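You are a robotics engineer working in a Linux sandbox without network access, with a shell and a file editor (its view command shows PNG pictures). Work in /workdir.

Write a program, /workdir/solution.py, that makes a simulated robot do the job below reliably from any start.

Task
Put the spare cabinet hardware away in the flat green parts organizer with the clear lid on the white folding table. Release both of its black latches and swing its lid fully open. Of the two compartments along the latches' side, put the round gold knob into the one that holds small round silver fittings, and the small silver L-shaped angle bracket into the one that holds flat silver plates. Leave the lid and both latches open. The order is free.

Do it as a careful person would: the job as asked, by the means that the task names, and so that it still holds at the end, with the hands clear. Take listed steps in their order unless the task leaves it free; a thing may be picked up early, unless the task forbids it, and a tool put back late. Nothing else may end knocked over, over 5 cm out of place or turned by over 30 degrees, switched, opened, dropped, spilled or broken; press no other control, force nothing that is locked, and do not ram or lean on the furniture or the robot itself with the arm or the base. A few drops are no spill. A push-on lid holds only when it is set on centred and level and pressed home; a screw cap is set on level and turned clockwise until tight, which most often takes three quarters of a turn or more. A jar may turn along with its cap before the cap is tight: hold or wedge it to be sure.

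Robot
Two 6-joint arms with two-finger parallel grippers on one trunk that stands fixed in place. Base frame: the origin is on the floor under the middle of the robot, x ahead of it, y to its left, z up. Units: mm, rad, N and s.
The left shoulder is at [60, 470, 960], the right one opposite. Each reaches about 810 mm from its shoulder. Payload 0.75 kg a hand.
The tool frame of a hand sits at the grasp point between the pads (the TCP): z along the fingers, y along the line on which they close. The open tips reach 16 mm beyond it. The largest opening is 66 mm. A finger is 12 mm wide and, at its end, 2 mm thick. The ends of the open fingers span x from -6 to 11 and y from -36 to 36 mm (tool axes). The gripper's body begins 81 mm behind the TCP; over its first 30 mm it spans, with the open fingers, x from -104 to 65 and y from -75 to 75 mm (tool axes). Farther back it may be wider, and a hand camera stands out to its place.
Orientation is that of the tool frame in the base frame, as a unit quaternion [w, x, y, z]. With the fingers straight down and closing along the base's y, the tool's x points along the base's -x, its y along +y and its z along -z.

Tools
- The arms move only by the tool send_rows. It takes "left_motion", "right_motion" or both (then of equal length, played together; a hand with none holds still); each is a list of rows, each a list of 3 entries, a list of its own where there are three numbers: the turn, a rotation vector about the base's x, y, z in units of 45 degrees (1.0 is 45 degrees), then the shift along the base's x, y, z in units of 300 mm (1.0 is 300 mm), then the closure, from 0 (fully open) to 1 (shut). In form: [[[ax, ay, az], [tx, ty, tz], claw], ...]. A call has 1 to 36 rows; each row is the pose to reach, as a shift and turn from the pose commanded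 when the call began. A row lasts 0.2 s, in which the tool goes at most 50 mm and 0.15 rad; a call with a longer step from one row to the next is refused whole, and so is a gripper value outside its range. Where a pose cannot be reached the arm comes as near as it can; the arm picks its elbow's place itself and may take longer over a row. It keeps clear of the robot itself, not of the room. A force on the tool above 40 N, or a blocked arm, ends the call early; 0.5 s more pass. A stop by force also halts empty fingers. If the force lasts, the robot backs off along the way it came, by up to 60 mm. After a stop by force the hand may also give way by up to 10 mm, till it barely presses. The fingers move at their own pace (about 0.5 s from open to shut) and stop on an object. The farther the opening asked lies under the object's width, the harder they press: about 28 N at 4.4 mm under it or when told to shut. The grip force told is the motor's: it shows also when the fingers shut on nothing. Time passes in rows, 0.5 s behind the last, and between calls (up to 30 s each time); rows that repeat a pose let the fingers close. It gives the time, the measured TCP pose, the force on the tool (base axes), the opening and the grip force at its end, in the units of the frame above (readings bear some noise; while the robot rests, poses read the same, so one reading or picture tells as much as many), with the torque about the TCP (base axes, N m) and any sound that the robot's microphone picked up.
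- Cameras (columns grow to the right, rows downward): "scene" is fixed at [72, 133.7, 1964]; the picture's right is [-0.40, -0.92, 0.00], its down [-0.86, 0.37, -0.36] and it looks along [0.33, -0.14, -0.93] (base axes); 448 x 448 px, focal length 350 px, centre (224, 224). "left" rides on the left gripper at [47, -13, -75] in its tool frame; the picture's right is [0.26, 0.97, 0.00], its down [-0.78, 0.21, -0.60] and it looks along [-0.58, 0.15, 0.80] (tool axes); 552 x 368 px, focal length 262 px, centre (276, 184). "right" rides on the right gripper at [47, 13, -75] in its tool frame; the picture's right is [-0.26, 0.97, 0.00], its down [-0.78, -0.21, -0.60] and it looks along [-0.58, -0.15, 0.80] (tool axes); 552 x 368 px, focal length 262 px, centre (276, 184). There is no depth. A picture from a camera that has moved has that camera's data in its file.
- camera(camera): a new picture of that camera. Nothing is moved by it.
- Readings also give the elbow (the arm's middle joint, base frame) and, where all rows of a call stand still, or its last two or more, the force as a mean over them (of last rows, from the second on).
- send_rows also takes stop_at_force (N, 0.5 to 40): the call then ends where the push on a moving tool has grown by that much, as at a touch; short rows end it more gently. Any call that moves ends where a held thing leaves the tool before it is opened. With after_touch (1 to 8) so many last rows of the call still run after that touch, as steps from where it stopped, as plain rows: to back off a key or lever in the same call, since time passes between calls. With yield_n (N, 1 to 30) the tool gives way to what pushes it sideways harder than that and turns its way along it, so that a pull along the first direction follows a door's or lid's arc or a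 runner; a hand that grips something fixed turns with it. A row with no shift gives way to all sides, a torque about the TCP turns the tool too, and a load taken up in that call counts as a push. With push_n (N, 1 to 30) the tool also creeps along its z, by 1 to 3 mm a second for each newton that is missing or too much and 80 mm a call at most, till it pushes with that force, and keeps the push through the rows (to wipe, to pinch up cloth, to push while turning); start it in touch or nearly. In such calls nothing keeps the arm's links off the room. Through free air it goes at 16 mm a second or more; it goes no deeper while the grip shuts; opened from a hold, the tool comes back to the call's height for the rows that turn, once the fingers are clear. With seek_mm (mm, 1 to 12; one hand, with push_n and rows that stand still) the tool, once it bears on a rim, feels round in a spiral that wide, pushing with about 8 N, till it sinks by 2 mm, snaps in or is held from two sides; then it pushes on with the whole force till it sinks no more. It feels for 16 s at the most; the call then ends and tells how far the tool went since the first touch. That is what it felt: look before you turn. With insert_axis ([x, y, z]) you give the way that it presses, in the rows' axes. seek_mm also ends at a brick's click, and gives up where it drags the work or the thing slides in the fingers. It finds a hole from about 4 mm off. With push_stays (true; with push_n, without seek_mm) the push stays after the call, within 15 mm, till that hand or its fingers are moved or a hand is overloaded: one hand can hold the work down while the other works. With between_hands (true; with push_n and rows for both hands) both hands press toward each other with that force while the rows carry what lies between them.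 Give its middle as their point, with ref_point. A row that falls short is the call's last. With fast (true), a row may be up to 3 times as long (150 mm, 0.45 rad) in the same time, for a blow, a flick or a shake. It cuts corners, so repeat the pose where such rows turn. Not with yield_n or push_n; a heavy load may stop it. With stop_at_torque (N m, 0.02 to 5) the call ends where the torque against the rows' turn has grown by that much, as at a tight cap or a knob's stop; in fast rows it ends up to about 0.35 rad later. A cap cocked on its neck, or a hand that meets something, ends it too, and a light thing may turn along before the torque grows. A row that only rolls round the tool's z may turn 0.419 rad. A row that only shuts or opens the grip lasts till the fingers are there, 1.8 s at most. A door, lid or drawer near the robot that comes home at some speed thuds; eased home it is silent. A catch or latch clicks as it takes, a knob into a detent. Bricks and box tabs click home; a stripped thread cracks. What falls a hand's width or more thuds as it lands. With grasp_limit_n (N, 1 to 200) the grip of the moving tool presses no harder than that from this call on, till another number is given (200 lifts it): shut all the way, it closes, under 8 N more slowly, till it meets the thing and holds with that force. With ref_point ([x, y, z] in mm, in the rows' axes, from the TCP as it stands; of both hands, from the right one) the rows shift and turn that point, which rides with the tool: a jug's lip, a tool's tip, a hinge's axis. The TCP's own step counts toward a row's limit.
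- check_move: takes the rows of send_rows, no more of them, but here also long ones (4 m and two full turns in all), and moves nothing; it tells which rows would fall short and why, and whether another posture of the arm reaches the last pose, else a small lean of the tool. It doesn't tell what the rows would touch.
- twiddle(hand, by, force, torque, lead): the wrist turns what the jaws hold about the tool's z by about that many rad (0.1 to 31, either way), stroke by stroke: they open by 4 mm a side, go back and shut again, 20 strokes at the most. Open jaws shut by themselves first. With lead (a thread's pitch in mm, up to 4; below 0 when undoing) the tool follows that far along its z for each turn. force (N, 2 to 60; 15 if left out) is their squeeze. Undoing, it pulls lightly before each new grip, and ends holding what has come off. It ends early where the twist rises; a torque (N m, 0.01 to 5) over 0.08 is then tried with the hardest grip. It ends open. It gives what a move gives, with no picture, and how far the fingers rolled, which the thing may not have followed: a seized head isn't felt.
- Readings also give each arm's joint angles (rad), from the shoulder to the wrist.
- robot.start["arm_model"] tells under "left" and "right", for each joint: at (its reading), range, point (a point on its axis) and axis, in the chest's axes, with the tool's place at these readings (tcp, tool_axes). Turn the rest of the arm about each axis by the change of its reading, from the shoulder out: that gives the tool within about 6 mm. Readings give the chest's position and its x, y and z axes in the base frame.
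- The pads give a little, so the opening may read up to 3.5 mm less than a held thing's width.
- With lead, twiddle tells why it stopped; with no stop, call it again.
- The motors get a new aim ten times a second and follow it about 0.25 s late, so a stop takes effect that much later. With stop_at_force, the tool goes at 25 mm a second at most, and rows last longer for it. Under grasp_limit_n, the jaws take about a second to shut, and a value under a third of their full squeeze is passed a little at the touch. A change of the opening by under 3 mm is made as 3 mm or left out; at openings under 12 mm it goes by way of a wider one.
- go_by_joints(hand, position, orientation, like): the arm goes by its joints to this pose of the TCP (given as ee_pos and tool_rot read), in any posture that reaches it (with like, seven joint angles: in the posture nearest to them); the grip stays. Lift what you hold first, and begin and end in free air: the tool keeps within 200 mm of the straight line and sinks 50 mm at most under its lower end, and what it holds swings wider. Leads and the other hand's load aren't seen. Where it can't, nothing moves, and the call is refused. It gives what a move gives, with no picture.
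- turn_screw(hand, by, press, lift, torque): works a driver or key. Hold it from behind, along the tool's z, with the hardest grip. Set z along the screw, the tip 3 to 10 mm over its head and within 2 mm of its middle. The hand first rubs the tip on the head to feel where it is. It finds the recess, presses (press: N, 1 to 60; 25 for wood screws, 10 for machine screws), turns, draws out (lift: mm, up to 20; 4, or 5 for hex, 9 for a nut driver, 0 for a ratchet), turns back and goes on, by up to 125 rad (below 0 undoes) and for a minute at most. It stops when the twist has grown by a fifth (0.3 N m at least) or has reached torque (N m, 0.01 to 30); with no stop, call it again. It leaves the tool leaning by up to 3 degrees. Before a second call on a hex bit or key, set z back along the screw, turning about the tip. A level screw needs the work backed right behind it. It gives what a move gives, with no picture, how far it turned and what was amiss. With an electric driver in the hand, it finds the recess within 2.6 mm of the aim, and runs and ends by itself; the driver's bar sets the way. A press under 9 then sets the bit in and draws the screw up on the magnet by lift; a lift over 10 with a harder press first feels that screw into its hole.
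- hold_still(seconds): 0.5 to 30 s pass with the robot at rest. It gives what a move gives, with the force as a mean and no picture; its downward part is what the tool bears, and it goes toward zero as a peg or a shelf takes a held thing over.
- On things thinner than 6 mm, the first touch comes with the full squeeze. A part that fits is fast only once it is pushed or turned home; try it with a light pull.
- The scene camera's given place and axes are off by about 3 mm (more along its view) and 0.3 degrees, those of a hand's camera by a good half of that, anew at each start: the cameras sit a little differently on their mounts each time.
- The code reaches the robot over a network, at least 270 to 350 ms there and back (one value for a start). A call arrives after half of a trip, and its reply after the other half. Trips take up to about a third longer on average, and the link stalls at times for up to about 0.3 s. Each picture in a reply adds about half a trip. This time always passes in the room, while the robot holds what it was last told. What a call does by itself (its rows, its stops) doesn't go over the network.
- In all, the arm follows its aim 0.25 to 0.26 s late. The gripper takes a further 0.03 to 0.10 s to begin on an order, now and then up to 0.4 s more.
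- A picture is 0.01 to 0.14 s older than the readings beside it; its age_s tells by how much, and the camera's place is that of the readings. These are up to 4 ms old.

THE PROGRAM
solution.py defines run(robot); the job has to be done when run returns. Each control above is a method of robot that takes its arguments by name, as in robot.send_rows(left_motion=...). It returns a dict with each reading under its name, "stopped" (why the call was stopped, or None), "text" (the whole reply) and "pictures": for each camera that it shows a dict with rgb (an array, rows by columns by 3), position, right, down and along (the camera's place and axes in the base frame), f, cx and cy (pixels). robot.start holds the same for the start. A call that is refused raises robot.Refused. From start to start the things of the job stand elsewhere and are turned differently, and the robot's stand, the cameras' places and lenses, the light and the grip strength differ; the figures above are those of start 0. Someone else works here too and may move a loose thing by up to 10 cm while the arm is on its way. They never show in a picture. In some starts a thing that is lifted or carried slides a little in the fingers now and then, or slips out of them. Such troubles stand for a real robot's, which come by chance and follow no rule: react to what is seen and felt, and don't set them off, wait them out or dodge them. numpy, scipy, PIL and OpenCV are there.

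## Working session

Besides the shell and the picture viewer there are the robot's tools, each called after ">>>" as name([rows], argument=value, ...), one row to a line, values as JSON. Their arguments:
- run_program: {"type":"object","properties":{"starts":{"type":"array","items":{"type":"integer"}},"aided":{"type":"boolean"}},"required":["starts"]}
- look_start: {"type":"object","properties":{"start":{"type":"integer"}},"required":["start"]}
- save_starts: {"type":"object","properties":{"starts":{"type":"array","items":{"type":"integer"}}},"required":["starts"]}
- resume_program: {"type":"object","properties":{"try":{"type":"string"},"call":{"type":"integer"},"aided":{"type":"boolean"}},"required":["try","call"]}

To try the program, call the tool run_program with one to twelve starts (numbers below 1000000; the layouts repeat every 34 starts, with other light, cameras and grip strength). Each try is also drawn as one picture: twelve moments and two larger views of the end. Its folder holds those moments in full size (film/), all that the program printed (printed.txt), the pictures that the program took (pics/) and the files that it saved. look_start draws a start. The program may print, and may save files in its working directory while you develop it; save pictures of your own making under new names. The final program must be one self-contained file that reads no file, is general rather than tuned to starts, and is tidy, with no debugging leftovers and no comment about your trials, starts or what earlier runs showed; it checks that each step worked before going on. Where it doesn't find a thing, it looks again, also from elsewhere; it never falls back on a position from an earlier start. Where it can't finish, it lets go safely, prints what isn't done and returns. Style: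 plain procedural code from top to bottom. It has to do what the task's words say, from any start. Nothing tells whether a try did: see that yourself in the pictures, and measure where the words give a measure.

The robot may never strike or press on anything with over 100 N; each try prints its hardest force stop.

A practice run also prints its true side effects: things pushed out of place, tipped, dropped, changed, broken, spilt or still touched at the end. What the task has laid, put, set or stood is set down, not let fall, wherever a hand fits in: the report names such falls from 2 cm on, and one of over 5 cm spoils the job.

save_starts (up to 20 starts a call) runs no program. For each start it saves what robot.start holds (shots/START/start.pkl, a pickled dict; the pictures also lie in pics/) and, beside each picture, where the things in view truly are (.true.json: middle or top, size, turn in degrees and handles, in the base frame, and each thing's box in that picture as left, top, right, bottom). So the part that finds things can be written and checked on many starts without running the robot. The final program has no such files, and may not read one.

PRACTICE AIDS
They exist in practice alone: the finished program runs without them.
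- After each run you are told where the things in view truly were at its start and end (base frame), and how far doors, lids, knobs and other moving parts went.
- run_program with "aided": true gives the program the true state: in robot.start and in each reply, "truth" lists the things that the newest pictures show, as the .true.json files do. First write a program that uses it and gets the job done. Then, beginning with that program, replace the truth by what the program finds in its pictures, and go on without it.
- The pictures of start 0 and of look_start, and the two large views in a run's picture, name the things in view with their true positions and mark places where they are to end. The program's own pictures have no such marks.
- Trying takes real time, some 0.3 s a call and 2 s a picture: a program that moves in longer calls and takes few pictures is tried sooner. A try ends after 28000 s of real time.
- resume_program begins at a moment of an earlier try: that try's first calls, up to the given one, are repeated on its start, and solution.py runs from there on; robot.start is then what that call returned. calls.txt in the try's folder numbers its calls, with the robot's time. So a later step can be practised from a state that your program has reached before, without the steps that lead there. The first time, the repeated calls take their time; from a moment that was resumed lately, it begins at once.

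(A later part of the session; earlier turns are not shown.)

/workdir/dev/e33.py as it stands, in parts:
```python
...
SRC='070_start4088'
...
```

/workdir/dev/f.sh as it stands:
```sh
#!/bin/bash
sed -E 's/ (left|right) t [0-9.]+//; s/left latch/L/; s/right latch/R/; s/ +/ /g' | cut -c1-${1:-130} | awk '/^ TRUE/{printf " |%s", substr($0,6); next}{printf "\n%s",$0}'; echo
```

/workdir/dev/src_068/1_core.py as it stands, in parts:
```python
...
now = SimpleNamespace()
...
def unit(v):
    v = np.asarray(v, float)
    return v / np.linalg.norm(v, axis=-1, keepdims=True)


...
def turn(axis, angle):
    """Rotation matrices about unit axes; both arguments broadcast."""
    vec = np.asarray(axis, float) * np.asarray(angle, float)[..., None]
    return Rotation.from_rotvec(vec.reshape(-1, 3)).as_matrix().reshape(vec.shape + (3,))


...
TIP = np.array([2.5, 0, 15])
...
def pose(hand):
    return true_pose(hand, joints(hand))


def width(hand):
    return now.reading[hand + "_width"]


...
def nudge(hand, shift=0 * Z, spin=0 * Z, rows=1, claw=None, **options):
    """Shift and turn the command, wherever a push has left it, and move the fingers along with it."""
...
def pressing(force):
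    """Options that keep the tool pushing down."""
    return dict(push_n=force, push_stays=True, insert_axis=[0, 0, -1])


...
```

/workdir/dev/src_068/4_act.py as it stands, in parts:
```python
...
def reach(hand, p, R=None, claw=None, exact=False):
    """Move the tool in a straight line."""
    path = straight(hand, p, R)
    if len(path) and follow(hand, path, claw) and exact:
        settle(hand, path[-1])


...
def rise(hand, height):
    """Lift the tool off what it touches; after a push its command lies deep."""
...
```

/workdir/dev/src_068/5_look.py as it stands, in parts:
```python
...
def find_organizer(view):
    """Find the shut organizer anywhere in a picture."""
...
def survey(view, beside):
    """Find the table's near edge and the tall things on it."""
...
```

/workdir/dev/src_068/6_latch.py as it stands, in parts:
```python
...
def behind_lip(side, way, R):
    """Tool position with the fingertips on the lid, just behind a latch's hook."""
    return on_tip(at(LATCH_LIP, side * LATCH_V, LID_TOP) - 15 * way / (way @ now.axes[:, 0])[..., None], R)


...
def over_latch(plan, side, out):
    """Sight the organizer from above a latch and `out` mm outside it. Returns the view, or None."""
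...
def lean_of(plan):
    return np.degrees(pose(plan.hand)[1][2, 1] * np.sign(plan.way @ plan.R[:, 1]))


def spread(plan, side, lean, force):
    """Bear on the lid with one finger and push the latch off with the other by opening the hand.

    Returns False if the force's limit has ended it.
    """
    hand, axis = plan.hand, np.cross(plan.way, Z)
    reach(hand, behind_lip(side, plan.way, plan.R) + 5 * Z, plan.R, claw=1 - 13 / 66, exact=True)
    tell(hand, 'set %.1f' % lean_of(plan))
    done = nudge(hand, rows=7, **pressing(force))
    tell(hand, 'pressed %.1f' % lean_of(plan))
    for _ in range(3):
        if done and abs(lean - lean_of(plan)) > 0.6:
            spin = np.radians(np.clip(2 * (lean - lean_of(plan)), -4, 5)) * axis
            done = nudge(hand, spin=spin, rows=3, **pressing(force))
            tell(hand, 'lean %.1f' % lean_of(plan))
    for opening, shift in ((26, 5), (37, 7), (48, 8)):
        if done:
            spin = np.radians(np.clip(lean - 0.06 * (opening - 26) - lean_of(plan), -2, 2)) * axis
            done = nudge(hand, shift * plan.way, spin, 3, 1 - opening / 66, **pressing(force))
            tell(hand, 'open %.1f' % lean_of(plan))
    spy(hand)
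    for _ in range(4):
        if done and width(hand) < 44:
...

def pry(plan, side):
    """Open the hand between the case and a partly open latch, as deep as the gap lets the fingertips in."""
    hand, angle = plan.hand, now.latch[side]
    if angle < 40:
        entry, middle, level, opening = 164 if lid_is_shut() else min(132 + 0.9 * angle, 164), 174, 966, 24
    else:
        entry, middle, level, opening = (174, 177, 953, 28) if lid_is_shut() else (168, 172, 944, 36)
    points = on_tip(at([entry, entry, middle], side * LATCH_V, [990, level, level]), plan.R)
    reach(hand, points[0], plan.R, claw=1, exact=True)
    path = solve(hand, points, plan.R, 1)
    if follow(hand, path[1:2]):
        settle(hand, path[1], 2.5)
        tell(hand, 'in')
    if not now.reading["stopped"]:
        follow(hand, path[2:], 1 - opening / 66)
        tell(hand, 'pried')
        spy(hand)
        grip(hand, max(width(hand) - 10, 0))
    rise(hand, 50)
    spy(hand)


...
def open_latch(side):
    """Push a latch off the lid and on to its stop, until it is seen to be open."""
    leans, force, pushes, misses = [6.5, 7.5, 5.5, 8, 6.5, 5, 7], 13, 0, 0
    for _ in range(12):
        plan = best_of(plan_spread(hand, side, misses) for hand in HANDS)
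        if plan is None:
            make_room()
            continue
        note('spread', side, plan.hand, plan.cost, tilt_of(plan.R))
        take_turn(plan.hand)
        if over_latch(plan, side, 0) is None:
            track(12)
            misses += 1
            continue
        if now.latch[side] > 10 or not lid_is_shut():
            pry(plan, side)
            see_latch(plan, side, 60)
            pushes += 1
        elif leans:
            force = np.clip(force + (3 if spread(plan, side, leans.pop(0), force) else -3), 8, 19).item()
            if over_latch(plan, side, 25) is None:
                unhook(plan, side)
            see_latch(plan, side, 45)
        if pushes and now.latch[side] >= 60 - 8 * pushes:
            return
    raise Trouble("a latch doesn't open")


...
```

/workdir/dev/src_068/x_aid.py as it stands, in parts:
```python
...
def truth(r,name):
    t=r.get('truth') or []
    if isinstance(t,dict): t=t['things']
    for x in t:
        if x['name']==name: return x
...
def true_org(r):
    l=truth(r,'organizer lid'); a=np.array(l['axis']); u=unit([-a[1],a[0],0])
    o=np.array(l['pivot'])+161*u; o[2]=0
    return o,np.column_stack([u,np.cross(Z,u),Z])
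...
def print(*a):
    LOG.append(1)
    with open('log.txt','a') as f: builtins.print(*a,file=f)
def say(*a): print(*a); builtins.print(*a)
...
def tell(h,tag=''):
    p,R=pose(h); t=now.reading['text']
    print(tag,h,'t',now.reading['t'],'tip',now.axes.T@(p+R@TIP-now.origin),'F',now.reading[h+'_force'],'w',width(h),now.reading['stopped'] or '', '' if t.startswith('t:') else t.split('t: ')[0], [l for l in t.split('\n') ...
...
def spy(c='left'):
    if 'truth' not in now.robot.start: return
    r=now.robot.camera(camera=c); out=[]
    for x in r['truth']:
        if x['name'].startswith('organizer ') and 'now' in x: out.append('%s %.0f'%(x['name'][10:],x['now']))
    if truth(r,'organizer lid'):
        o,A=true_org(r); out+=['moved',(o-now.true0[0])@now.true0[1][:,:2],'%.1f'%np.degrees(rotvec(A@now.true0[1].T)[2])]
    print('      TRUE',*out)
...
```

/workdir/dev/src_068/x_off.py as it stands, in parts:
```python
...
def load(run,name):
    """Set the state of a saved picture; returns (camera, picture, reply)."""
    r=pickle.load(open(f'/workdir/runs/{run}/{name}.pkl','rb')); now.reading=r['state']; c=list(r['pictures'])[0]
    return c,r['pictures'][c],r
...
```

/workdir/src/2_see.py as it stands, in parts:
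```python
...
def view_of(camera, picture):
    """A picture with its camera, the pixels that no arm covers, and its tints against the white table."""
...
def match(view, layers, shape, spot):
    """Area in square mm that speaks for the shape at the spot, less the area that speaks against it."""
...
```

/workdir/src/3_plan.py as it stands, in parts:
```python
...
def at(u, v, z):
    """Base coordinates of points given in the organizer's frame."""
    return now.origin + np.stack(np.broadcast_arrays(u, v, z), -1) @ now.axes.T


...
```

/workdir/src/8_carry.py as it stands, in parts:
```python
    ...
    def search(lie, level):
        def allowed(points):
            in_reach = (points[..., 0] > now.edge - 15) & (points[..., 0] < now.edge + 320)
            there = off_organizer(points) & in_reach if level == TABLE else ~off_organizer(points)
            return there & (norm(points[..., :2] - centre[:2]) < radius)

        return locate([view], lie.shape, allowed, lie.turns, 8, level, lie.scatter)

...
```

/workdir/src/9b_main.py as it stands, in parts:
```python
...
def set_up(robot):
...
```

>>> resume_program(try="070_start4088", call=122, aided=true)

```text
start 4088: the program ran to its end; ended at 286 s after 29 calls; force stops 0; side effects: none; picture: runs/076_start4088/film.png
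truly, at the start (base frame, mm): organizer left latch middle [402.0, -182.0, 957.0], turned to 0.0 degrees (shut 0.0, open 60.0); organizer right latch middle [529.0, -206.0, 957.0], turned to 0.0 degrees (shut 0.0, open 60.0); organizer lid middle [494.0, -39.0, 970.0], turned to -0.0 degrees (shut 0.0, open 105.0); brass cabinet knob middle [385.0, 214.0, 893.0], turned -7.0 degrees; organizer's front right compartment top [537.0, -122.0, 884.0], turned -9.0 degrees; angle bracket middle [331.0, 214.0, 900.0], turned -58.0 degrees; organizer's front left compartment top [425.0, -101.0, 884.0], turned -9.0 degrees; green parts cup middle [370.0, 460.0, 935.0], turned -90.0 degrees; impact driver middle [430.0, -300.0, 1018.0], turned 10.0 degrees; cam fitting middle [355.0, 475.0, 890.0], turned -95.0 degrees; cam fitting middle [354.0, 446.0, 890.0], turned -88.0 degrees; twist drill bit middle [350.0, -470.0, 884.0], turned -90.0 degrees; cam fitting middle [385.0, 475.0, 890.0], turned -93.0 degrees; cam fitting middle [386.0, 444.0, 890.0], turned -93.0 degrees; impact driver chuck middle [509.0, -286.0, 1071.0], turned to 0.0 degrees (shut 0.0, open 360.0); carpenter pencil middle [367.0, 380.0, 883.0], turned 0.0 degrees
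truly, at the end (base frame, mm): organizer left latch middle [293.0, -131.0, 941.0], turned to 60.0 degrees (shut 0.0, open 60.0); organizer right latch middle [395.0, -211.0, 941.0], turned to 60.0 degrees (shut 0.0, open 60.0); organizer lid middle [458.0, -25.0, 970.0], turned to -0.0 degrees (shut 0.0, open 105.0); brass cabinet knob middle [343.0, 121.0, 893.0], turned -37.0 degrees; organizer's front right compartment top [457.0, -118.0, 884.0], turned -36.0 degrees; angle bracket middle [331.0, 214.0, 900.0], turned -58.0 degrees; hinge mounting plate middle [365.0, -90.0, 889.0], turned -36.0 degrees; hinge mounting plate middle [326.0, -60.0, 889.0], turned -39.0 degrees; cam fitting middle [419.0, -131.0, 890.0], turned -34.0 degrees; hinge mounting plate middle [404.0, -41.0, 889.0], turned -39.0 degrees; cam fitting middle [455.0, -161.0, 890.0], turned -40.0 degrees; impact driver middle [430.0, -300.0, 1018.0], turned 10.0 degrees; parts organizer middle [457.0, -27.0, 916.0], turned -38.0 degrees; cam fitting middle [495.0, -113.0, 890.0], turned -38.0 degrees; door damper middle [436.0, 48.0, 891.0], turned -35.0 degrees; impact driver chuck middle [509.0, -286.0, 1071.0], turned to 0.0 degrees (shut 0.0, open 360.0)
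truly, parts that move: organizer left latch turns from 0 (shut) to 60 (open) degrees: 0 at the start, 0 to 60 on the way, 60 at the end; organizer right latch turns from 0 (shut) to 60 (open) degrees: 0 at the start, 0 to 60 on the way, 60 at the end; organizer lid turns from 0 (shut) to 105 (open) degrees: -0 at the start, -0 to -0 on the way, -0 at the end; impact driver chuck turns from 0 (shut) to 360 (open) degrees: 0 at the start, 0 to 0 on the way, 0 at the end
```

```bash
cd /workdir; R=$(ls -d runs/* | tail -1); echo $R; cat $R/log.txt | dev/f.sh 170
```

```text
runs/076_start4088

start 5.2 tip [139.8 -57. 975.3] F [17.1, 21.7, 24.1] w 45.8  | L 22 R 60 lid -0 moved [0. 0.] 0.0
wider 2.0 tip [144.9 -56.5 973.9] F [16.7, 20.7, 24.7] w 55.7  | L 33 R 60 lid -0 moved [0. 0.] 0.0
wider -1.2 tip [149.2 -57. 972. ] F [15.8, 19.5, 24.0] w 63.6  | L 42 R 60 lid -0 moved [0. 0.] 0.0
shut 2.4 tip [185.5 -56.5 953.7] F [12.4, 16.9, 9.0] w 0.0  | L 60 R 60 lid -0 moved [-2.5 6.4] -1.6
on -0.5 tip [191.4 -55.7 948.7] F [15.5, 17.9, 22.1] w 0.0  | L 60 R 60 lid -0 moved [ 4.1 -0.6] 0.4
lean 8.8 tip [197.9 -55.3 944. ] F [-8.1, -11.9, 15.3] w 0.0  | L 60 R 60 lid -0 moved [12.2 -2. ] 1.3
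lean 18.3 tip [197.5 -54.9 944.4] F [-7.9, -12.6, 18.2] w 0.0  | L 60 R 60 lid -0 moved [12.2 -2. ] 1.3
lean 27.5 tip [200.1 -55.6 947.2] F [-15.5, -21.0, 20.7] w 0.0  | L 60 R 60 lid -0 moved [12.2 -2. ] 1.3
eased tip [200.7 -55.7 948.2] F [-14.6, -18.9, 14.4] w 0.0 
eased tip [201.6 -55.5 948.2] F [-14.5, -18.7, 4.6] w 0.0 
eased tip [202.1 -55.4 948.5] F [-15.3, -20.4, -3.7] w 0.0 
eased tip [201.4 -55.3 957. ] F [-13.2, -16.8, -4.7] w 0.0  | L 60 R 60 lid -0 moved [12.2 -2. ] 1.3
up tip [201.6 -55.8 987.4] F [-10.2, -13.4, -3.3] w 0.0  | L 60 R 60 lid -0 moved [12.2 -2. ] 1.3
up tip [ 195.2 -56.4 1001.2] F [-2.9, -1.5, 1.4] w 0.0  | L 60 R 60 lid -0 moved [12.2 -2. ] 1.3
```

```bash
cd /workdir; cat > dev/p33.py <<'E'
import glob,re
rows=[]
for f in sorted(glob.glob('/workdir/runs/0[3-7]*/log.txt')):
    L=open(f).read().split('\n'); side=None
    for i,l in enumerate(L):
        m=re.match(r'\s+spread (-?1)',l)
        if m: side=int(m.group(1))
        if l.startswith('open ') and i>=2 and L[i-1].startswith('open ') and L[i-2].startswith('open '):
            w=[float(re.search(r' w ([\d.]+)',x).group(1)) for x in L[i-2:i+1]]
            t=re.search(r'%s latch (-?\d+)'%('right' if side==1 else 'left'),L[i+1])
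            u=[float(re.search(r'tip \[\s*([\d.]+)',x).group(1)) for x in L[i-2:i+1]]
            rows.append((w[2],w[1],w[0],float(l.split()[1]),int(t.group(1)) if t else None,round(u[2]-u[1],1),f.split('/')[3],sum(x.startswith('lever') for x in L[i:i+7])))
rows.sort(key=lambda r:r[0])
print(len(rows))
for r in rows:
    if r[0]<47.6 or (r[4] is not None and r[4]<24): print(*r)
E
python dev/p33.py
```

```text
258
44.2 36.9 26.6 3.6 26 3.8 052_start1046 0
45.6 38.4 23.3 3.9 22 3.0 056_start2063 0
45.8 38.4 24.2 4.3 22 5.1 070_start4088 0
46.5 35.4 25.5 4.8 0 4.6 031_start5 0
46.5 35.0 24.9 4.7 0 5.7 069_start4108 0
46.5 35.4 25.5 5.0 0 5.8 070_start4085 0
46.7 36.4 25.7 4.7 0 5.4 039_start28 0
46.9 38.7 23.3 4.1 24 4.1 032_start13 0
47.1 36.6 26.1 5.2 0 5.2 031_start18 0
47.2 36.1 25.2 5.8 60 6.4 056_start2056 0
47.3 38.9 22.4 3.9 23 3.8 042_start17 0
47.3 37.1 22.9 5.2 30 8.4 043_start28 0
47.3 36.5 25.6 4.9 0 8.8 052_start1038 0
47.4 36.6 25.5 6.5 29 4.8 031_start18 0
47.4 36.2 25.1 6.1 50 6.8 054_start2056 0
47.4 34.5 25.2 6.4 0 15.1 070_start4085 0
47.5 37.2 25.2 6.0 26 8.3 039_start28 0
48.3 36.2 25.4 5.3 23 5.6 039_start25 0
48.4 36.7 20.9 5.7 0 8.2 038_start13 0
48.4 33.7 23.2 4.9 16 6.9 065_start2101 0
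48.4 37.0 23.8 4.3 19 7.7 065_start2105 0
48.4 32.8 23.0 5.1 16 6.7 069_start4091 0
48.5 33.2 23.9 4.4 16 7.3 069_start4096 0
48.6 38.1 24.1 5.2 22 6.8 031_start60 0
48.6 35.9 22.4 5.3 0 7.1 038_start13 0
48.6 37.3 23.2 4.8 20 5.3 039_start25 0
48.6 37.3 23.0 4.9 22 5.4 041_start25 0
48.6 38.1 22.2 5.0 19 8.3 042_start17 0
48.6 38.1 25.2 5.2 22 6.4 043_start32 0
48.7 37.2 23.2 5.0 19 5.7 043_start33 0
48.8 32.9 21.4 5.2 17 7.9 031_start4 0
48.9 37.5 22.5 4.7 19 6.1 031_start18 0
48.9 36.9 23.9 5.0 23 5.9 048_start52 0
49.0 37.0 23.2 4.8 20 7.2 048_start39 0
49.0 34.1 23.3 5.0 16 6.9 056_start2062 0
49.0 37.6 24.3 4.8 23 6.0 068_start3091 0
49.1 33.2 23.8 4.8 17 8.2 065_start2107 0
49.2 37.2 22.8 3.1 22 6.1 070_start4085 0
49.3 33.7 22.9 4.9 15 7.8 032_start13 0
49.3 31.3 22.3 5.0 18 7.2 032_start9 0
49.3 37.4 21.2 5.4 23 7.0 070_start4081 0
49.6 38.1 22.9 5.5 22 7.7 068_start3088 0
```

```bash
cd /workdir; grep -n "^def " src/5_look.py; sed -n '/^def park/,/^def look_for/p' src/5_look.py | head -130; python - <<'E'
exec(open('/workdir/dev/p33.py').read().split('rows.sort')[0])
for r in sorted(rows,key=lambda r:r[0]-r[1])[:16]: print(round(r[0]-r[1],1),*r)
E
```

```text
3:def plan_view(hand, target, distance, toward=-Z, between=False, extra=None):
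20:def park(hand):
26:def shift_organizer(x, y, yaw):
30:def organizer_motions(pivot):
34:def fit_from_above(view, doubt):
44:def adopt(fits, least):
52:def sight_from_above(view, doubt, least):
62:def sight(hand, doubt, latches=None):
92:def latch_angle(view, side, expected):
115:def off_organizer(points):
119:def find_organizer(view):
128:def search_organizer():
142:def track(doubt):
158:def survey(view, beside):
def park(hand):
    """Take the arm out of the scene camera's way."""
    if norm(joints(hand) - PARKED[hand]) > 0.15:
        travel(hand, PARKED[hand])


def shift_organizer(x, y, yaw):
    now.origin, now.axes = now.origin + [x, y, 0], turn(Z, yaw) @ now.axes


def organizer_motions(pivot):
    return np.array([[0, 0, 0, *X], [0, 0, 0, *Y], [*Z, *np.cross(Z, pivot - now.origin)]])


def fit_from_above(view, doubt):
    """Edge support, origin and axes of the organizer in a scene picture; its pose is known to `doubt` mm."""
    sizes, pivot = doubt * np.array([1, 1, 0.005]), at(0, 0, RIM)
    motions = np.vstack([sizes[:, None] * organizer_motions(pivot), [0, 0, 0, *(4 * unit(pivot - view.eye))]])
    shares, quality = align(view, organizer_model(now.latch), pivot, motions)
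    note('above', quality, shares)
    x, y, yaw = shares[:3] * sizes
    return quality, now.origin + [x, y, 0], turn(Z, yaw) @ now.axes


def adopt(fits, least):
    """Take the best of some fits as the organizer's pose, if it is good enough."""
    quality, origin, axes = max(fits, key=lambda fit: fit[0])
    if quality > least:
        now.origin, now.axes = origin, axes
    return quality > least


def sight_from_above(view, doubt, least):
    """Correct the organizer's pose by a scene picture, searching wider while the fit is poor."""
    fits = []
    for wider in (doubt, 20, 45):
        fits.append(fit_from_above(view, wider))
        if fits[-1][0] > 0.7:
            break
    return adopt(fits, least)


def sight(hand, doubt, latches=None):
    """Correct the arm's error, and the organizer's pose, by the hand's camera. Returns the view, or None.

    The model is tried with each of the given pairs of latch angles, and with an open latch brushed back.
    """
    picture = now.robot.camera(camera=hand)["pictures"][hand]
    (p, R), (shifted, turned) = pose(hand), true_pose(hand, joints(hand) + 1e-4 * np.eye(6))
    arm = np.array([.004, .004, .004, .012, .012, .012, 1.5, 1.5, 1.5])
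    if not now.calibrated[hand]:
        arm = np.array([.01, .01, .01, .04, .04, .04, 6, 6, 4])
    sizes = np.concatenate([arm, doubt * np.array([1, 1, 0.005])])
    motions = np.vstack([np.hstack([rotvec(turned @ R.T), shifted - p]) / -1e-4, -np.eye(6)[3:], organizer_motions(p)])
    view = view_of(hand, picture)
    brushed = [{**now.latch, side: now.latch[side] - back}
               for side in (-1, 1) for back in (15, 30) if now.latch[side] > 40]
    fits = []
    for guesses in (latches or [now.latch], brushed):
        if all(quality < 0.6 for _, quality in fits):
            fits += [align(view, organizer_model(latch), p, sizes[:, None] * motions) for latch in guesses]
    shares, quality = max(fits, key=lambda fit: fit[1])
    note('sight', hand, [f[1] for f in fits], shares)
    if quality < 0.54:
        return None
    change = shares * sizes
    now.bias[hand], now.offset[hand] = now.bias[hand] + change[:6], now.offset[hand] + change[6:9]
    now.calibrated[hand] = True
    shift_organizer(*change[9:])
    return view_of(hand, picture)


def latch_angle(view, side, expected):
    """How far a latch is open, by its edges and by whether its hook still covers the shut lid."""
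    hook = at(*grid(np.arange(146, 153.0), side * LATCH_V + np.arange(-15, 16.0), [LID_TOP + 2]))
    hook = hook[in_sight(view, hook)]
    if len(hook) < 30:
        return None
    angles, values = np.arange(60, -1, -5.0), []
    if lid_is_shut():
        lid_like = view.light + 5 * cv2.GaussianBlur(view.green, (0, 0), 1)
        lid = at(*grid(np.arange(116, 138.0, 2), side * LATCH_V + np.arange(-44, 45.0, 2), [LID_TOP]))
        lid = np.median(sample(lid_like, project(view, np.vstack([lid[in_sight(view, lid)], hook[:1]]))))
        covered = np.mean(sample(lid_like, project(view, hook)) < lid - 0.4) > 0.55
        angles = angles[(angles <= 10) == covered]
    case = [(CASE, shape) for shape in case_boxes() + lid_boxes(now.lid)[:1]]
    shifts = at(*grid(np.arange(-2, 2.1, 0.8), np.arange(-3, 3.1, 0.75), [0])) - now.origin
    for angle in angles:
        marks = outline(view, [(BLACK, shape) for shape in latch_boxes(side, angle)] + case)
        marks = SimpleNamespace(**{name: value[marks.kind == BLACK] for name, value in vars(marks).items()})
        values.append(support(view, marks, marks.points + shifts[:, None]).max() if len(marks.kind) > 8 else -1)
    note('angles', side, np.round(values, 2).tolist())
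    return angles[np.argmax(values - 0.005 * np.abs(angles - expected))]


def off_organizer(points):
    return box_gap(points * [1, 1, 0] + [0, 0, 900], case_boxes()) > 5


def find_organizer(view):
    """Find the shut organizer anywhere in a picture."""
    spot, area = locate([view], ORGANIZER, lambda points: points[..., 0] > 0, 12, 1)
    fits = [supposing(lambda: fit_from_above(view, 10), origin=origin, axes=axes, lid=0)
            for origin, axes in (frame_of(spot), frame_of(spot + [0, 0, 0, np.pi]))]
    note('organizer', area, [f[0] for f in fits])
    return area > 15000 and adopt(fits, 0.5)


def search_organizer():
    """Look for the organizer with each hand's camera, from high over the table."""
    middle = np.array([450, 0, TABLE])
    for hand in HANDS:
        goal = plan_view(hand, middle, 640, unit(middle - SHOULDER[hand] - 600 * Z))
        if goal is not None:
            travel(hand, goal, 0)
            found = find_organizer(look(hand))
            park(hand)
            if found:
                return True
    return False


def track(doubt):
    """Find the organizer again from above, after it may have moved by `doubt` mm."""
    for hand in HANDS:
        park(hand)
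    for attempt in range(3):
        if attempt == 2 and not search_organizer():
            break
        view = look("scene")
7.2 45.6 38.4 23.3 3.9 22 3.0 056_start2063 0
7.3 44.2 36.9 26.6 3.6 26 3.8 052_start1046 0
7.4 45.8 38.4 24.2 4.3 22 5.1 070_start4088 0
8.2 46.9 38.7 23.3 4.1 24 4.1 032_start13 0
8.4 47.3 38.9 22.4 3.9 23 3.8 042_start17 0
8.5 47.9 39.4 22.3 3.7 25 3.4 032_start14 0
10.2 47.3 37.1 22.9 5.2 30 8.4 043_start28 0
10.3 47.5 37.2 25.2 6.0 26 8.3 039_start28 0
10.3 48.3 38.0 22.8 5.2 27 6.6 068_start2070 0
10.3 48.6 38.3 22.2 4.1 26 6.6 038_start13 0
10.3 47.7 37.4 25.4 5.2 28 5.3 038_start15 0
10.3 46.7 36.4 25.7 4.7 0 5.4 039_start28 0
10.4 48.6 38.2 25.5 5.0 29 6.8 043_start47 0
10.4 48.4 38.0 23.0 5.2 24 7.6 069_start4106 0
10.4 48.2 37.8 25.9 5.1 29 7.7 030_start3 0
10.4 48.2 37.8 22.3 5.1 26 6.1 068_start3077 0
```

```bash
cd /workdir; cp -r src dev/src_076; python - <<'E'
s=open('src/6_latch.py').read()
a=s.index('def spread(plan'); b=s.index('def pry(plan')
new='''def turn_to_stop(plan, force):
    """Take a latch whose hook clings to the outer fingertip on to its stop, where the fingertip slides off."""
    spin = -0.06 * np.cross(plan.way, Z)
    for opening in (56, 64):
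        if not nudge(plan.hand, 5 * plan.way, spin, 3, 1 - opening / 66, **pressing(force)):
            return False
        tell(plan.hand, 'CLING %.1f' % lean_of(plan))
    return nudge(plan.hand, 30 * plan.way, rows=8, claw=1, **pressing(force))


def leave_latch(plan):
    """Ease the push, shut the hand toward the outer finger, which may be under the hook, and lift it."""
    hand, level = plan.hand, pose(plan.hand)[0][2]
    tell(hand, 'leave %.1f' % lean_of(plan))
    for _ in range(5):
        if pose(hand)[0][2] < level + 3:
            nudge(hand, 9 * Z)
    nudge(hand, (width(hand) / 2 - 2) * plan.way + 6 * Z, rows=6, claw=1)
    tell(hand, 'shut %.1f' % lean_of(plan))
    rise(hand, 60)
    spy(hand)


def spread(plan, side, lean, force):
    """Bear on the lid with one finger and push the latch off with the other by opening the hand.

    Returns False if the force's limit has ended it.
    """
    hand, axis = plan.hand, np.cross(plan.way, Z)
    reach(hand, behind_lip(side, plan.way, plan.R) + 5 * Z, plan.R, claw=1 - 13 / 66, exact=True)
    tell(hand, 'set %.1f' % lean_of(plan))
    done = nudge(hand, rows=7, **pressing(force))
    tell(hand, 'pressed %.1f' % lean_of(plan))
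    for _ in range(3):
        if done and abs(lean - lean_of(plan)) > 0.6:
            spin = np.radians(np.clip(2 * (lean - lean_of(plan)), -4, 5)) * axis
            done = nudge(hand, spin=spin, rows=3, **pressing(force))
            tell(hand, 'lean %.1f' % lean_of(plan))
    for opening, shift in ((26, 5), (37, 7), (48, 8)):
        before = width(hand)
        if done:
            spin = np.radians(np.clip(lean - 0.06 * (opening - 26) - lean_of(plan), -2, 2)) * axis
            done = nudge(hand, shift * plan.way, spin, 3, 1 - opening / 66, **pressing(force))
            tell(hand, 'open %.1f' % lean_of(plan))
    spy(hand)
    # The fingers fall a little behind where the hook clings to one of them, and far behind where it holds on.
    if done and 42 < width(hand) < before + 9.4:
        done = turn_to_stop(plan, force)
    else:
        for _ in range(4):
            if done and width(hand) < 44:
                done = nudge(hand, np.cross(0.12 * axis, 15 * (plan.way + Z)), 0.12 * axis, 3, **pressing(force))
                tell(hand, 'lever %.1f' % lean_of(plan))
    leave_latch(plan)
    return done


def unhook(plan, side):
    """Set down a case that hangs by a latch's hook on the outer fingertip, and free the finger."""
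    reach(plan.hand, behind_lip(side, plan.way, plan.R) + 12 * plan.way + 5 * Z, plan.R, claw=1 - 46 / 66)
    tell(plan.hand, 'UNHOOK')
    if nudge(plan.hand, rows=7, **pressing(13)):
        tell(plan.hand, 'down')
        spy(plan.hand)
        turn_to_stop(plan, 13)
    leave_latch(plan)


'''
s=s[:a]+new+s[b:]
s=s.replace('''            if over_latch(plan, side, 25) is None:
                unhook(plan, side)
''','''            for _ in range(3):
                if over_latch(plan, side, 25) is not None:
                    break
                unhook(plan, side)
''')
open('src/6_latch.py','w').write(s)
E
cat > dev/e34.py <<'E'

MODE='situ'; SRC='070_start4088'; SIDE=-1; LATCH={-1:0.,1:60.}
def run(robot):
    class W:
        start=pickle.load(open('/workdir/runs/%s/start.pkl'%SRC,'rb'))
        def __getattr__(s,k): return getattr(robot,k)
        def camera(s,**k): now.last_pic=robot.camera(**k); return now.last_pic
    try:
        set_up(W()); now.true0=true_org(W.start); now.last_pic=W.start
        v=view_of('scene',W.start['pictures']['scene']); find_organizer(v); survey(v,now.beside); now.things=[]
        now.reading=robot.start; hand='right'
        r=robot.camera(camera=hand); now.origin,now.axes=true_org(r); now.true0=true_org(r); now.latch=dict(LATCH)
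        now.claw[hand]=1-48/66; now.adrift[hand]=True
        # calibrate roughly: put the read tip where the log said it was
        p,R=pose(hand); now.offset[hand]=at(*TIPWAS)-(p+R@TIP); now.calibrated[hand]=True
        way=unit(R[:,1]*[1,1,0]); way*=np.sign(way@now.axes[:,0]); axis=np.cross(way,Z)
        plan=SimpleNamespace(hand=hand,R=R,way=way); plan.R=turn(axis,np.radians(2.7))@R
        tell(hand,'start %.1f'%lean_of(plan)); spy(hand)
        if MODE=='situ': turn_to_stop(plan,13); spy(hand)
        leave_latch(plan)
        for _ in range(3):
            if MODE=='situ' or _:
                over_latch(plan,SIDE,25); r=robot.camera(camera=hand); z=truth(r,'organizer lid')['centre'][2] if 'centre' in truth(r,'organizer lid') else 0
                print('lid',truth(r,'organizer lid')); 
                if MODE=='situ' or abs(z-970)<3: break
            else: over_latch(plan,SIDE,25)
            unhook(plan,SIDE)
    except Exception:
        import traceback; say(traceback.format_exc())
TIPWAS=(136.7,-64.2,978.3)
E
./mk e34
```

```text
(no output)
```

>>> resume_program(try="070_start4088", call=122, aided=true)

```text
start 4088: the program ran to its end; ended at 276 s after 16 calls; force stops 0; side effects: none; picture: runs/077_start4088/film.png
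truly, at the start (base frame, mm): organizer left latch middle [402.0, -182.0, 957.0], turned to 0.0 degrees (shut 0.0, open 60.0); organizer right latch middle [529.0, -206.0, 957.0], turned to 0.0 degrees (shut 0.0, open 60.0); organizer lid middle [494.0, -39.0, 970.0], turned to -0.0 degrees (shut 0.0, open 105.0); brass cabinet knob middle [385.0, 214.0, 893.0], turned -7.0 degrees; organizer's front right compartment top [537.0, -122.0, 884.0], turned -9.0 degrees; angle bracket middle [331.0, 214.0, 900.0], turned -58.0 degrees; organizer's front left compartment top [425.0, -101.0, 884.0], turned -9.0 degrees; green parts cup middle [370.0, 460.0, 935.0], turned -90.0 degrees; impact driver middle [430.0, -300.0, 1018.0], turned 10.0 degrees; cam fitting middle [355.0, 475.0, 890.0], turned -95.0 degrees; cam fitting middle [354.0, 446.0, 890.0], turned -88.0 degrees; twist drill bit middle [350.0, -470.0, 884.0], turned -90.0 degrees; cam fitting middle [385.0, 475.0, 890.0], turned -93.0 degrees; cam fitting middle [386.0, 444.0, 890.0], turned -93.0 degrees; impact driver chuck middle [509.0, -286.0, 1071.0], turned to 0.0 degrees (shut 0.0, open 360.0); carpenter pencil middle [367.0, 380.0, 883.0], turned 0.0 degrees
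truly, at the end (base frame, mm): organizer left latch middle [300.0, -121.0, 941.0], turned to 60.0 degrees (shut 0.0, open 60.0); organizer right latch middle [399.0, -205.0, 941.0], turned to 60.0 degrees (shut 0.0, open 60.0); organizer lid middle [470.0, -22.0, 970.0], turned to -0.0 degrees (shut 0.0, open 105.0); brass cabinet knob middle [343.0, 121.0, 893.0], turned -37.0 degrees; angle bracket middle [331.0, 214.0, 900.0], turned -58.0 degrees; organizer's front left compartment top [378.0, -41.0, 884.0], turned -38.0 degrees; hinge mounting plate middle [336.0, -52.0, 889.0], turned -41.0 degrees; hinge mounting plate middle [374.0, -83.0, 889.0], turned -39.0 degrees; cam fitting middle [427.0, -126.0, 890.0], turned -36.0 degrees; hinge mounting plate middle [378.0, -4.0, 889.0], turned -37.0 degrees; hinge mounting plate middle [415.0, -35.0, 889.0], turned -42.0 degrees; cam fitting middle [462.0, -158.0, 890.0], turned -42.0 degrees; parts organizer middle [468.0, -23.0, 916.0], turned -40.0 degrees; impact driver middle [430.0, -300.0, 1018.0], turned 10.0 degrees; cam fitting middle [503.0, -111.0, 890.0], turned -41.0 degrees; door damper middle [451.0, 52.0, 891.0], turned -37.0 degrees
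truly, parts that move: organizer left latch turns from 0 (shut) to 60 (open) degrees: 0 at the start, 0 to 60 on the way, 60 at the end; organizer right latch turns from 0 (shut) to 60 (open) degrees: 0 at the start, 0 to 60 on the way, 60 at the end; organizer lid turns from 0 (shut) to 105 (open) degrees: -0 at the start, -0 to -0 on the way, -0 at the end; impact driver chuck turns from 0 (shut) to 360 (open) degrees: 0 at the start, 0 to 0 on the way, 0 at the end
```

```bash
cd /workdir; R=$(ls -d runs/* | tail -1); echo $R; cat $R/log.txt | dev/f.sh 250
```

```text
runs/077_start4088

 above 0.32 [ 0.3 0.5 0.1 -0.5]
 above 0.87 [ 0.2 0.1 0.1 -1. ]
 organizer 36163.17 [0.32, 0.87]
start 5.2 tip [136.7 -64.2 978.3] F [17.1, 21.7, 24.1] w 45.8  | L 22 R 60 lid -0 moved [0. 0.] 0.0
CLING 2.1 tip [142.3 -64.6 976.3] F [16.0, 19.0, 24.7] w 55.7 
CLING -0.9 tip [146.1 -64.2 974.6] F [15.7, 19.9, 22.1] w 63.4  | L 60 R 60 lid -0 moved [-3.2 4.9] -2.4
leave 2.4 tip [181.9 -64.1 956.4] F [14.9, 19.4, 9.0] w 0.0 
shut 3.8 tip [186. -63.3 971. ] F [-5.9, -6.9, -9.2] w 0.0  | L 60 R 60 lid -0 moved [2.2 3.8] -1.6
 sight right [0.56, 0.61, 0.81] [ 0.1 1.3 0.7 1.7 -0.6 -0.6 -0. -0. -1.2 0.2 0.1 -1. ]
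lid {'name': 'organizer lid', 'centre': [470.0, -22.0, 970.0], 'handles': [[364.0, -146.0, 961.0]], 'moves': 'turns', 'axis': [-0.76, 0.65, 0.0], 'pivot': [574.0, 101.0, 954.0], 'now': -0.0, 'shut_open': [0.0, 105.0]}
```

```bash
cd /workdir; sed -i "s/^MODE='situ'/MODE='post'/" dev/e34.py; ./mk e34; for r in 056_start2063 052_start1046; do grep -n "^open" runs/$r/log.txt | head -6 | cut -c1-110; done; t=$(grep "^open" runs/056_start2063/log.txt | sed -n 6p | awk '{print $5}'); echo $t; awk -v t=$t '$2>t-2 && $2<t+1' runs/056_start2063/calls.txt;  t=$(grep "^open" runs/052_start1046/log.txt | sed -n 3p | awk '{print $5}'); echo $t; awk -v t=$t '$2>t-2 && $2<t+1' runs/052_start1046/calls.txt; ls runs/052_start1046 runs/056_start2063 | grep start.pkl
```

```text
16:open 6.4 right t 33.0 tip [132.5  64.4 978.1] F [7.9, 5.4, 22.0] w 24.8   
17:open 5.7 right t 34.4 tip [137.6  63.8 978.5] F [10.2, 8.4, 21.4] w 37.0   
18:open 5.0 right t 35.8 tip [143.5  64.1 978.9] F [13.5, 10.7, 20.6] w 48.4   
40:open 6.1 right t 75.2 tip [128.9 -65.7 979.7] F [9.9, 10.2, 22.5] w 23.3   
41:open 5.5 right t 76.6 tip [135.8 -66.9 979.4] F [9.9, 14.8, 23.5] w 38.4   
42:open 3.9 right t 78.2 tip [138.8 -66.4 979.3] F [10.0, 17.2, 22.3] w 45.6   
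83:open 6.6 right t 288.6 tip [129.6  70.7 976.3] F [4.6, 13.1, 27.0] w 26.6   
84:open 5.7 right t 290.1 tip [134.5  71.3 976.1] F [10.2, 17.3, 21.8] w 36.9   
85:open 3.6 right t 291.6 tip [138.3  70.4 975.1] F [10.1, 17.4, 20.7] w 44.2   
148:open 6.3 right t 483.6 tip [131.2 -66.8 976.3] F [9.8, 18.9, 27.9] w 22.6   
149:open 5.9 right t 485.1 tip [136.8 -66.9 976.1] F [9.0, 19.9, 25.1] w 37.7   
150:open 5.1 right t 486.5 tip [142.7 -67.2 976.5] F [9.8, 23.5, 23.9] w 49.0   
78.2
44 76.6 s send_rows
45 78.2 s send_rows
46 78.5 s camera
291.6
134 290.1 s send_rows
135 291.6 s send_rows
136 291.9 s camera
start.pkl
start.pkl
```

>>> resume_program(try="070_start4088", call=122, aided=true)

```text
start 4088: the program ran to its end; ended at 329 s after 55 calls; force stops 0; side effects: organizer was pushed out of place; organizer left latch is still touched; picture: runs/078_start4088/film.png
truly, at the start (base frame, mm): organizer left latch middle [402.0, -182.0, 957.0], turned to 0.0 degrees (shut 0.0, open 60.0); organizer right latch middle [529.0, -206.0, 957.0], turned to 0.0 degrees (shut 0.0, open 60.0); organizer lid middle [494.0, -39.0, 970.0], turned to -0.0 degrees (shut 0.0, open 105.0); brass cabinet knob middle [385.0, 214.0, 893.0], turned -7.0 degrees; organizer's front right compartment top [537.0, -122.0, 884.0], turned -9.0 degrees; angle bracket middle [331.0, 214.0, 900.0], turned -58.0 degrees; organizer's front left compartment top [425.0, -101.0, 884.0], turned -9.0 degrees; green parts cup middle [370.0, 460.0, 935.0], turned -90.0 degrees; impact driver middle [430.0, -300.0, 1018.0], turned 10.0 degrees; cam fitting middle [355.0, 475.0, 890.0], turned -95.0 degrees; cam fitting middle [354.0, 446.0, 890.0], turned -88.0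 degrees; twist drill bit middle [350.0, -470.0, 884.0], turned -90.0 degrees; cam fitting middle [385.0, 475.0, 890.0], turned -93.0 degrees; cam fitting middle [386.0, 444.0, 890.0], turned -93.0 degrees; impact driver chuck middle [509.0, -286.0, 1071.0], turned to 0.0 degrees (shut 0.0, open 360.0); carpenter pencil middle [367.0, 380.0, 883.0], turned 0.0 degrees
truly, at the end (base frame, mm): organizer left latch middle [299.0, -124.0, 1041.0], turned to 33.6 degrees (shut 0.0, open 60.0); organizer right latch middle [392.0, -216.0, 1033.0], turned to 60.0 degrees (shut 0.0, open 60.0); organizer lid middle [460.0, -30.0, 1011.0], turned to -0.0 degrees (shut 0.0, open 105.0); brass cabinet knob middle [343.0, 121.0, 893.0], turned -37.0 degrees; angle bracket middle [331.0, 214.0, 900.0], turned -58.0 degrees; organizer's front left compartment top [355.0, -68.0, 948.0], turned -37.0 degrees; hinge mounting plate middle [373.0, -84.0, 954.0], turned -38.0 degrees; hinge mounting plate middle [335.0, -54.0, 954.0], turned -39.0 degrees; hinge mounting plate middle [366.0, -14.0, 940.0], turned -39.0 degrees; hinge mounting plate middle [407.0, -47.0, 940.0], turned -38.0 degrees; parts organizer middle [449.0, -43.0, 959.0], turned -39.0 degrees; cam fitting middle [461.0, -86.0, 939.0], turned -38.0 degrees; impact driver middle [430.0, -300.0, 1018.0], turned 10.0 degrees; cam fitting middle [469.0, -74.0, 935.0], turned -48.0 degrees; impact driver direction switch middle [441.0, -302.0, 1039.0], slid to 0.0 (shut 0.0, open 7.0); cam fitting middle [498.0, -116.0, 939.0], turned -46.0 degrees
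truly, parts that move: organizer left latch turns from 0 (shut) to 60 (open) degrees: 0 at the start, 0 to 33.8 on the way, 33.6 at the end; organizer right latch turns from 0 (shut) to 60 (open) degrees: 0 at the start, 0 to 60 on the way, 60 at the end; organizer lid turns from 0 (shut) to 105 (open) degrees: -0 at the start, -0 to -0 on the way, -0 at the end; impact driver chuck turns from 0 (shut) to 360 (open) degrees: 0 at the start, 0 to 0 on the way, 0 at the end; impact driver trigger slides from 0 (shut) to 8 (open) mm: -0 at the start, -0 to -0 on the way, -0 at the end; impact driver direction switch slides from 0 (shut) to 7 (open) mm: 0 at the start, 0 to 0 on the way, 0 at the end; impact driver battery release catch turns from 0 (shut) to 14 (open) degrees: -0 at the start, -0 to -0 on the way, -0 at the end
```

```bash
cd /workdir; R=$(ls -d runs/* | tail -1); echo $R; cat $R/log.txt | dev/f.sh 150
```

```text
runs/078_start4088

 above 0.32 [ 0.3 0.5 0.1 -0.5]
 above 0.87 [ 0.2 0.1 0.1 -1. ]
 organizer 36163.17 [0.32, 0.87]
start 5.2 tip [136.7 -64.2 978.3] F [17.1, 21.7, 24.1] w 45.8  | L 22 R 60 lid -0 moved [0. 0.] 0.0
leave 5.2 tip [136.7 -64.2 978.3] F [17.1, 21.7, 24.1] w 45.8 
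shut 7.9 tip [159.9 -61.1 979.9] F [17.5, 20.8, 7.2] w 24.7  | L 25 R 60 lid -0 moved [18.4 6.9] -2.4
 sight right [0.1, 0.16, 0.17, 0.01, 0.09] [ 0.1 0.6 -0.1 0.3 -1.6 0. 0.2 0.5 -0.5 -1.2 -2.8 1.8]
UNHOOK tip [138.6 -63.5 981.6] F [1.8, 2.1, 10.4] w 44.2 
down tip [137.8 -62.7 978.8] F [-1.3, -3.0, 13.6] w 45.4  | L 15 R 60 lid -0 moved [9.8 6.4] -2.4
CLING 2.9 tip [139.2 -63.1 979.4] F [14.8, 19.5, 26.6] w 55.7 
CLING -0.5 tip [143.1 -62.9 979.5] F [14.3, 17.8, 24.5] w 63.1 
leave -0.2 tip [173.7 -62.7 978.7] F [13.5, 12.9, 21.3] w 0.0 
shut 2.7 tip [179.7 -63.9 994.5] F [-9.9, -14.4, -12.0] w 0.0  | L 33 R 60 lid -0 moved [27.5 1.9] -0.8
 sight right [0.08, 0.19, 0.13, 0.06, 0.05] [-0.3 0.4 -0.2 -0.5 -1.7 -0.4 0.7 0.3 -0.4 -3.5 -1.8 -1.4]
lid {'name': 'organizer lid', 'centre': [453.0, -45.0, 996.0], 'handles': [[347.0, -168.0, 1015.0]], 'moves': 'turns', 'axis': [-0.76, 0.65, 0.0], 'pi
UNHOOK tip [137.3 -62.2 981.3] F [1.3, 2.5, 9.5] w 45.1 
down tip [137. -62.3 978.7] F [-1.4, -2.1, 14.4] w 45.8  | L 14 R 60 lid -0 moved [9.1 8. ] -1.6
CLING 3.2 tip [139.7 -61.9 979.1] F [13.4, 15.3, 25.9] w 55.7 
CLING -0.2 tip [142.2 -62.7 979.6] F [14.8, 17.3, 24.2] w 63.6 
leave -0.0 tip [172.8 -61.8 979.2] F [14.0, 12.3, 22.1] w 0.0 
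shut 2.4 tip [178.2 -63.1 995.7] F [-11.2, -15.8, -12.7] w 0.0  | L 34 R 60 lid -0 moved [23.2 2.4] -0.8
 sight right [0.15, 0.17, 0.18, 0.07, 0.05] [ 0.1 0.6 -0.1 0.3 -1.7 0. 0.2 0.5 -0.5 -1.3 -2.9 1.9]
lid {'name': 'organizer lid', 'centre': [451.0, -45.0, 996.0], 'handles': [[345.0, -168.0, 1015.0]], 'moves': 'turns', 'axis': [-0.76, 0.65, 0.0], 'pi
UNHOOK tip [138.8 -62.2 979.1] F [4.1, 6.5, 11.1] w 45.1 
down tip [139.5 -62.7 979. ] F [7.3, 9.7, 19.8] w 45.8  | L 13 R 60 lid -0 moved [12.4 5.5] -1.6
CLING 4.0 tip [143. -62.8 979.5] F [11.8, 15.1, 23.8] w 55.9 
CLING 0.6 tip [146.7 -63.2 978.9] F [11.8, 14.0, 23.8] w 64.3 
leave 0.2 tip [175.6 -62.8 979.6] F [10.5, 13.2, 20.8] w 0.0 
shut 2.7 tip [181.4 -61.7 996.1] F [-13.7, -16.6, -13.0] w 0.0  | L 34 R 60 lid -0 moved [25.8 1.5] 0.0
```

```bash
cd /workdir; python - <<'E'
s=open('src/6_latch.py').read()
s=s.replace("    for opening in (56, 64):\n","    for opening in np.arange(64, width(plan.hand) + 4, -9)[::-1]:\n")
s=s.replace("+ 12 * plan.way + 5 * Z, plan.R, claw=1 - 46 / 66)","+ 24 * plan.way + 5 * Z, plan.R, claw=1 - 28 / 66)")
s=s.replace("        tell(plan.hand, 'CLING %.1f' % lean_of(plan))\n","        tell(plan.hand, 'CLING %.1f' % lean_of(plan))\n        spy(plan.hand)\n")
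open('src/6_latch.py','w').write(s)
E
./mk e34
```

```text
(no output)
```

>>> resume_program(try="070_start4088", call=122, aided=true)

```text
start 4088: the program ran to its end; ended at 344 s after 73 calls; force stops 0; side effects: organizer was pushed out of place; picture: runs/079_start4088/film.png
truly, at the start (base frame, mm): organizer left latch middle [402.0, -182.0, 957.0], turned to 0.0 degrees (shut 0.0, open 60.0); organizer right latch middle [529.0, -206.0, 957.0], turned to 0.0 degrees (shut 0.0, open 60.0); organizer lid middle [494.0, -39.0, 970.0], turned to -0.0 degrees (shut 0.0, open 105.0); brass cabinet knob middle [385.0, 214.0, 893.0], turned -7.0 degrees; organizer's front right compartment top [537.0, -122.0, 884.0], turned -9.0 degrees; angle bracket middle [331.0, 214.0, 900.0], turned -58.0 degrees; organizer's front left compartment top [425.0, -101.0, 884.0], turned -9.0 degrees; green parts cup middle [370.0, 460.0, 935.0], turned -90.0 degrees; impact driver middle [430.0, -300.0, 1018.0], turned 10.0 degrees; cam fitting middle [355.0, 475.0, 890.0], turned -95.0 degrees; cam fitting middle [354.0, 446.0, 890.0], turned -88.0 degrees; twist drill bit middle [350.0, -470.0, 884.0], turned -90.0 degrees; cam fitting middle [385.0, 475.0, 890.0], turned -93.0 degrees; cam fitting middle [386.0, 444.0, 890.0], turned -93.0 degrees; impact driver chuck middle [509.0, -286.0, 1071.0], turned to 0.0 degrees (shut 0.0, open 360.0); carpenter pencil middle [367.0, 380.0, 883.0], turned 0.0 degrees
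truly, at the end (base frame, mm): organizer left latch middle [281.0, -143.0, 948.0], turned to 43.0 degrees (shut 0.0, open 60.0); organizer right latch middle [379.0, -229.0, 941.0], turned to 60.0 degrees (shut 0.0, open 60.0); organizer lid middle [444.0, -43.0, 970.0], turned to -0.0 degrees (shut 0.0, open 105.0); brass cabinet knob middle [343.0, 121.0, 893.0], turned -37.0 degrees; organizer's front right compartment top [442.0, -137.0, 884.0], turned -37.0 degrees; angle bracket middle [331.0, 214.0, 900.0], turned -58.0 degrees; organizer's front left compartment top [354.0, -66.0, 884.0], turned -37.0 degrees; hinge mounting plate middle [369.0, -86.0, 889.0], turned -37.0 degrees; hinge mounting plate middle [331.0, -55.0, 889.0], turned -38.0 degrees; impact driver middle [430.0, -300.0, 1018.0], turned 10.0 degrees; hinge mounting plate middle [402.0, -46.0, 889.0], turned -38.0 degrees; hinge mounting plate middle [364.0, -14.0, 889.0], turned -38.0 degrees; parts organizer middle [443.0, -45.0, 916.0], turned -39.0 degrees; cam fitting middle [459.0, -85.0, 890.0], turned -39.0 degrees; cam fitting middle [467.0, -72.0, 890.0], turned -44.0 degrees; impact driver chuck middle [509.0, -286.0, 1071.0], turned to 0.0 degrees (shut 0.0, open 360.0)
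truly, parts that move: organizer left latch turns from 0 (shut) to 60 (open) degrees: 0 at the start, 0 to 43 on the way, 43 at the end; organizer right latch turns from 0 (shut) to 60 (open) degrees: 0 at the start, 0 to 60 on the way, 60 at the end; organizer lid turns from 0 (shut) to 105 (open) degrees: -0 at the start, -0 to -0 on the way, -0 at the end; impact driver chuck turns from 0 (shut) to 360 (open) degrees: 0 at the start, 0 to 0 on the way, 0 at the end; impact driver trigger slides from 0 (shut) to 8 (open) mm: -0 at the start, -0 to -0 on the way, -0 at the end; impact driver direction switch slides from 0 (shut) to 7 (open) mm: 0 at the start, 0 to 0 on the way, 0 at the end
```

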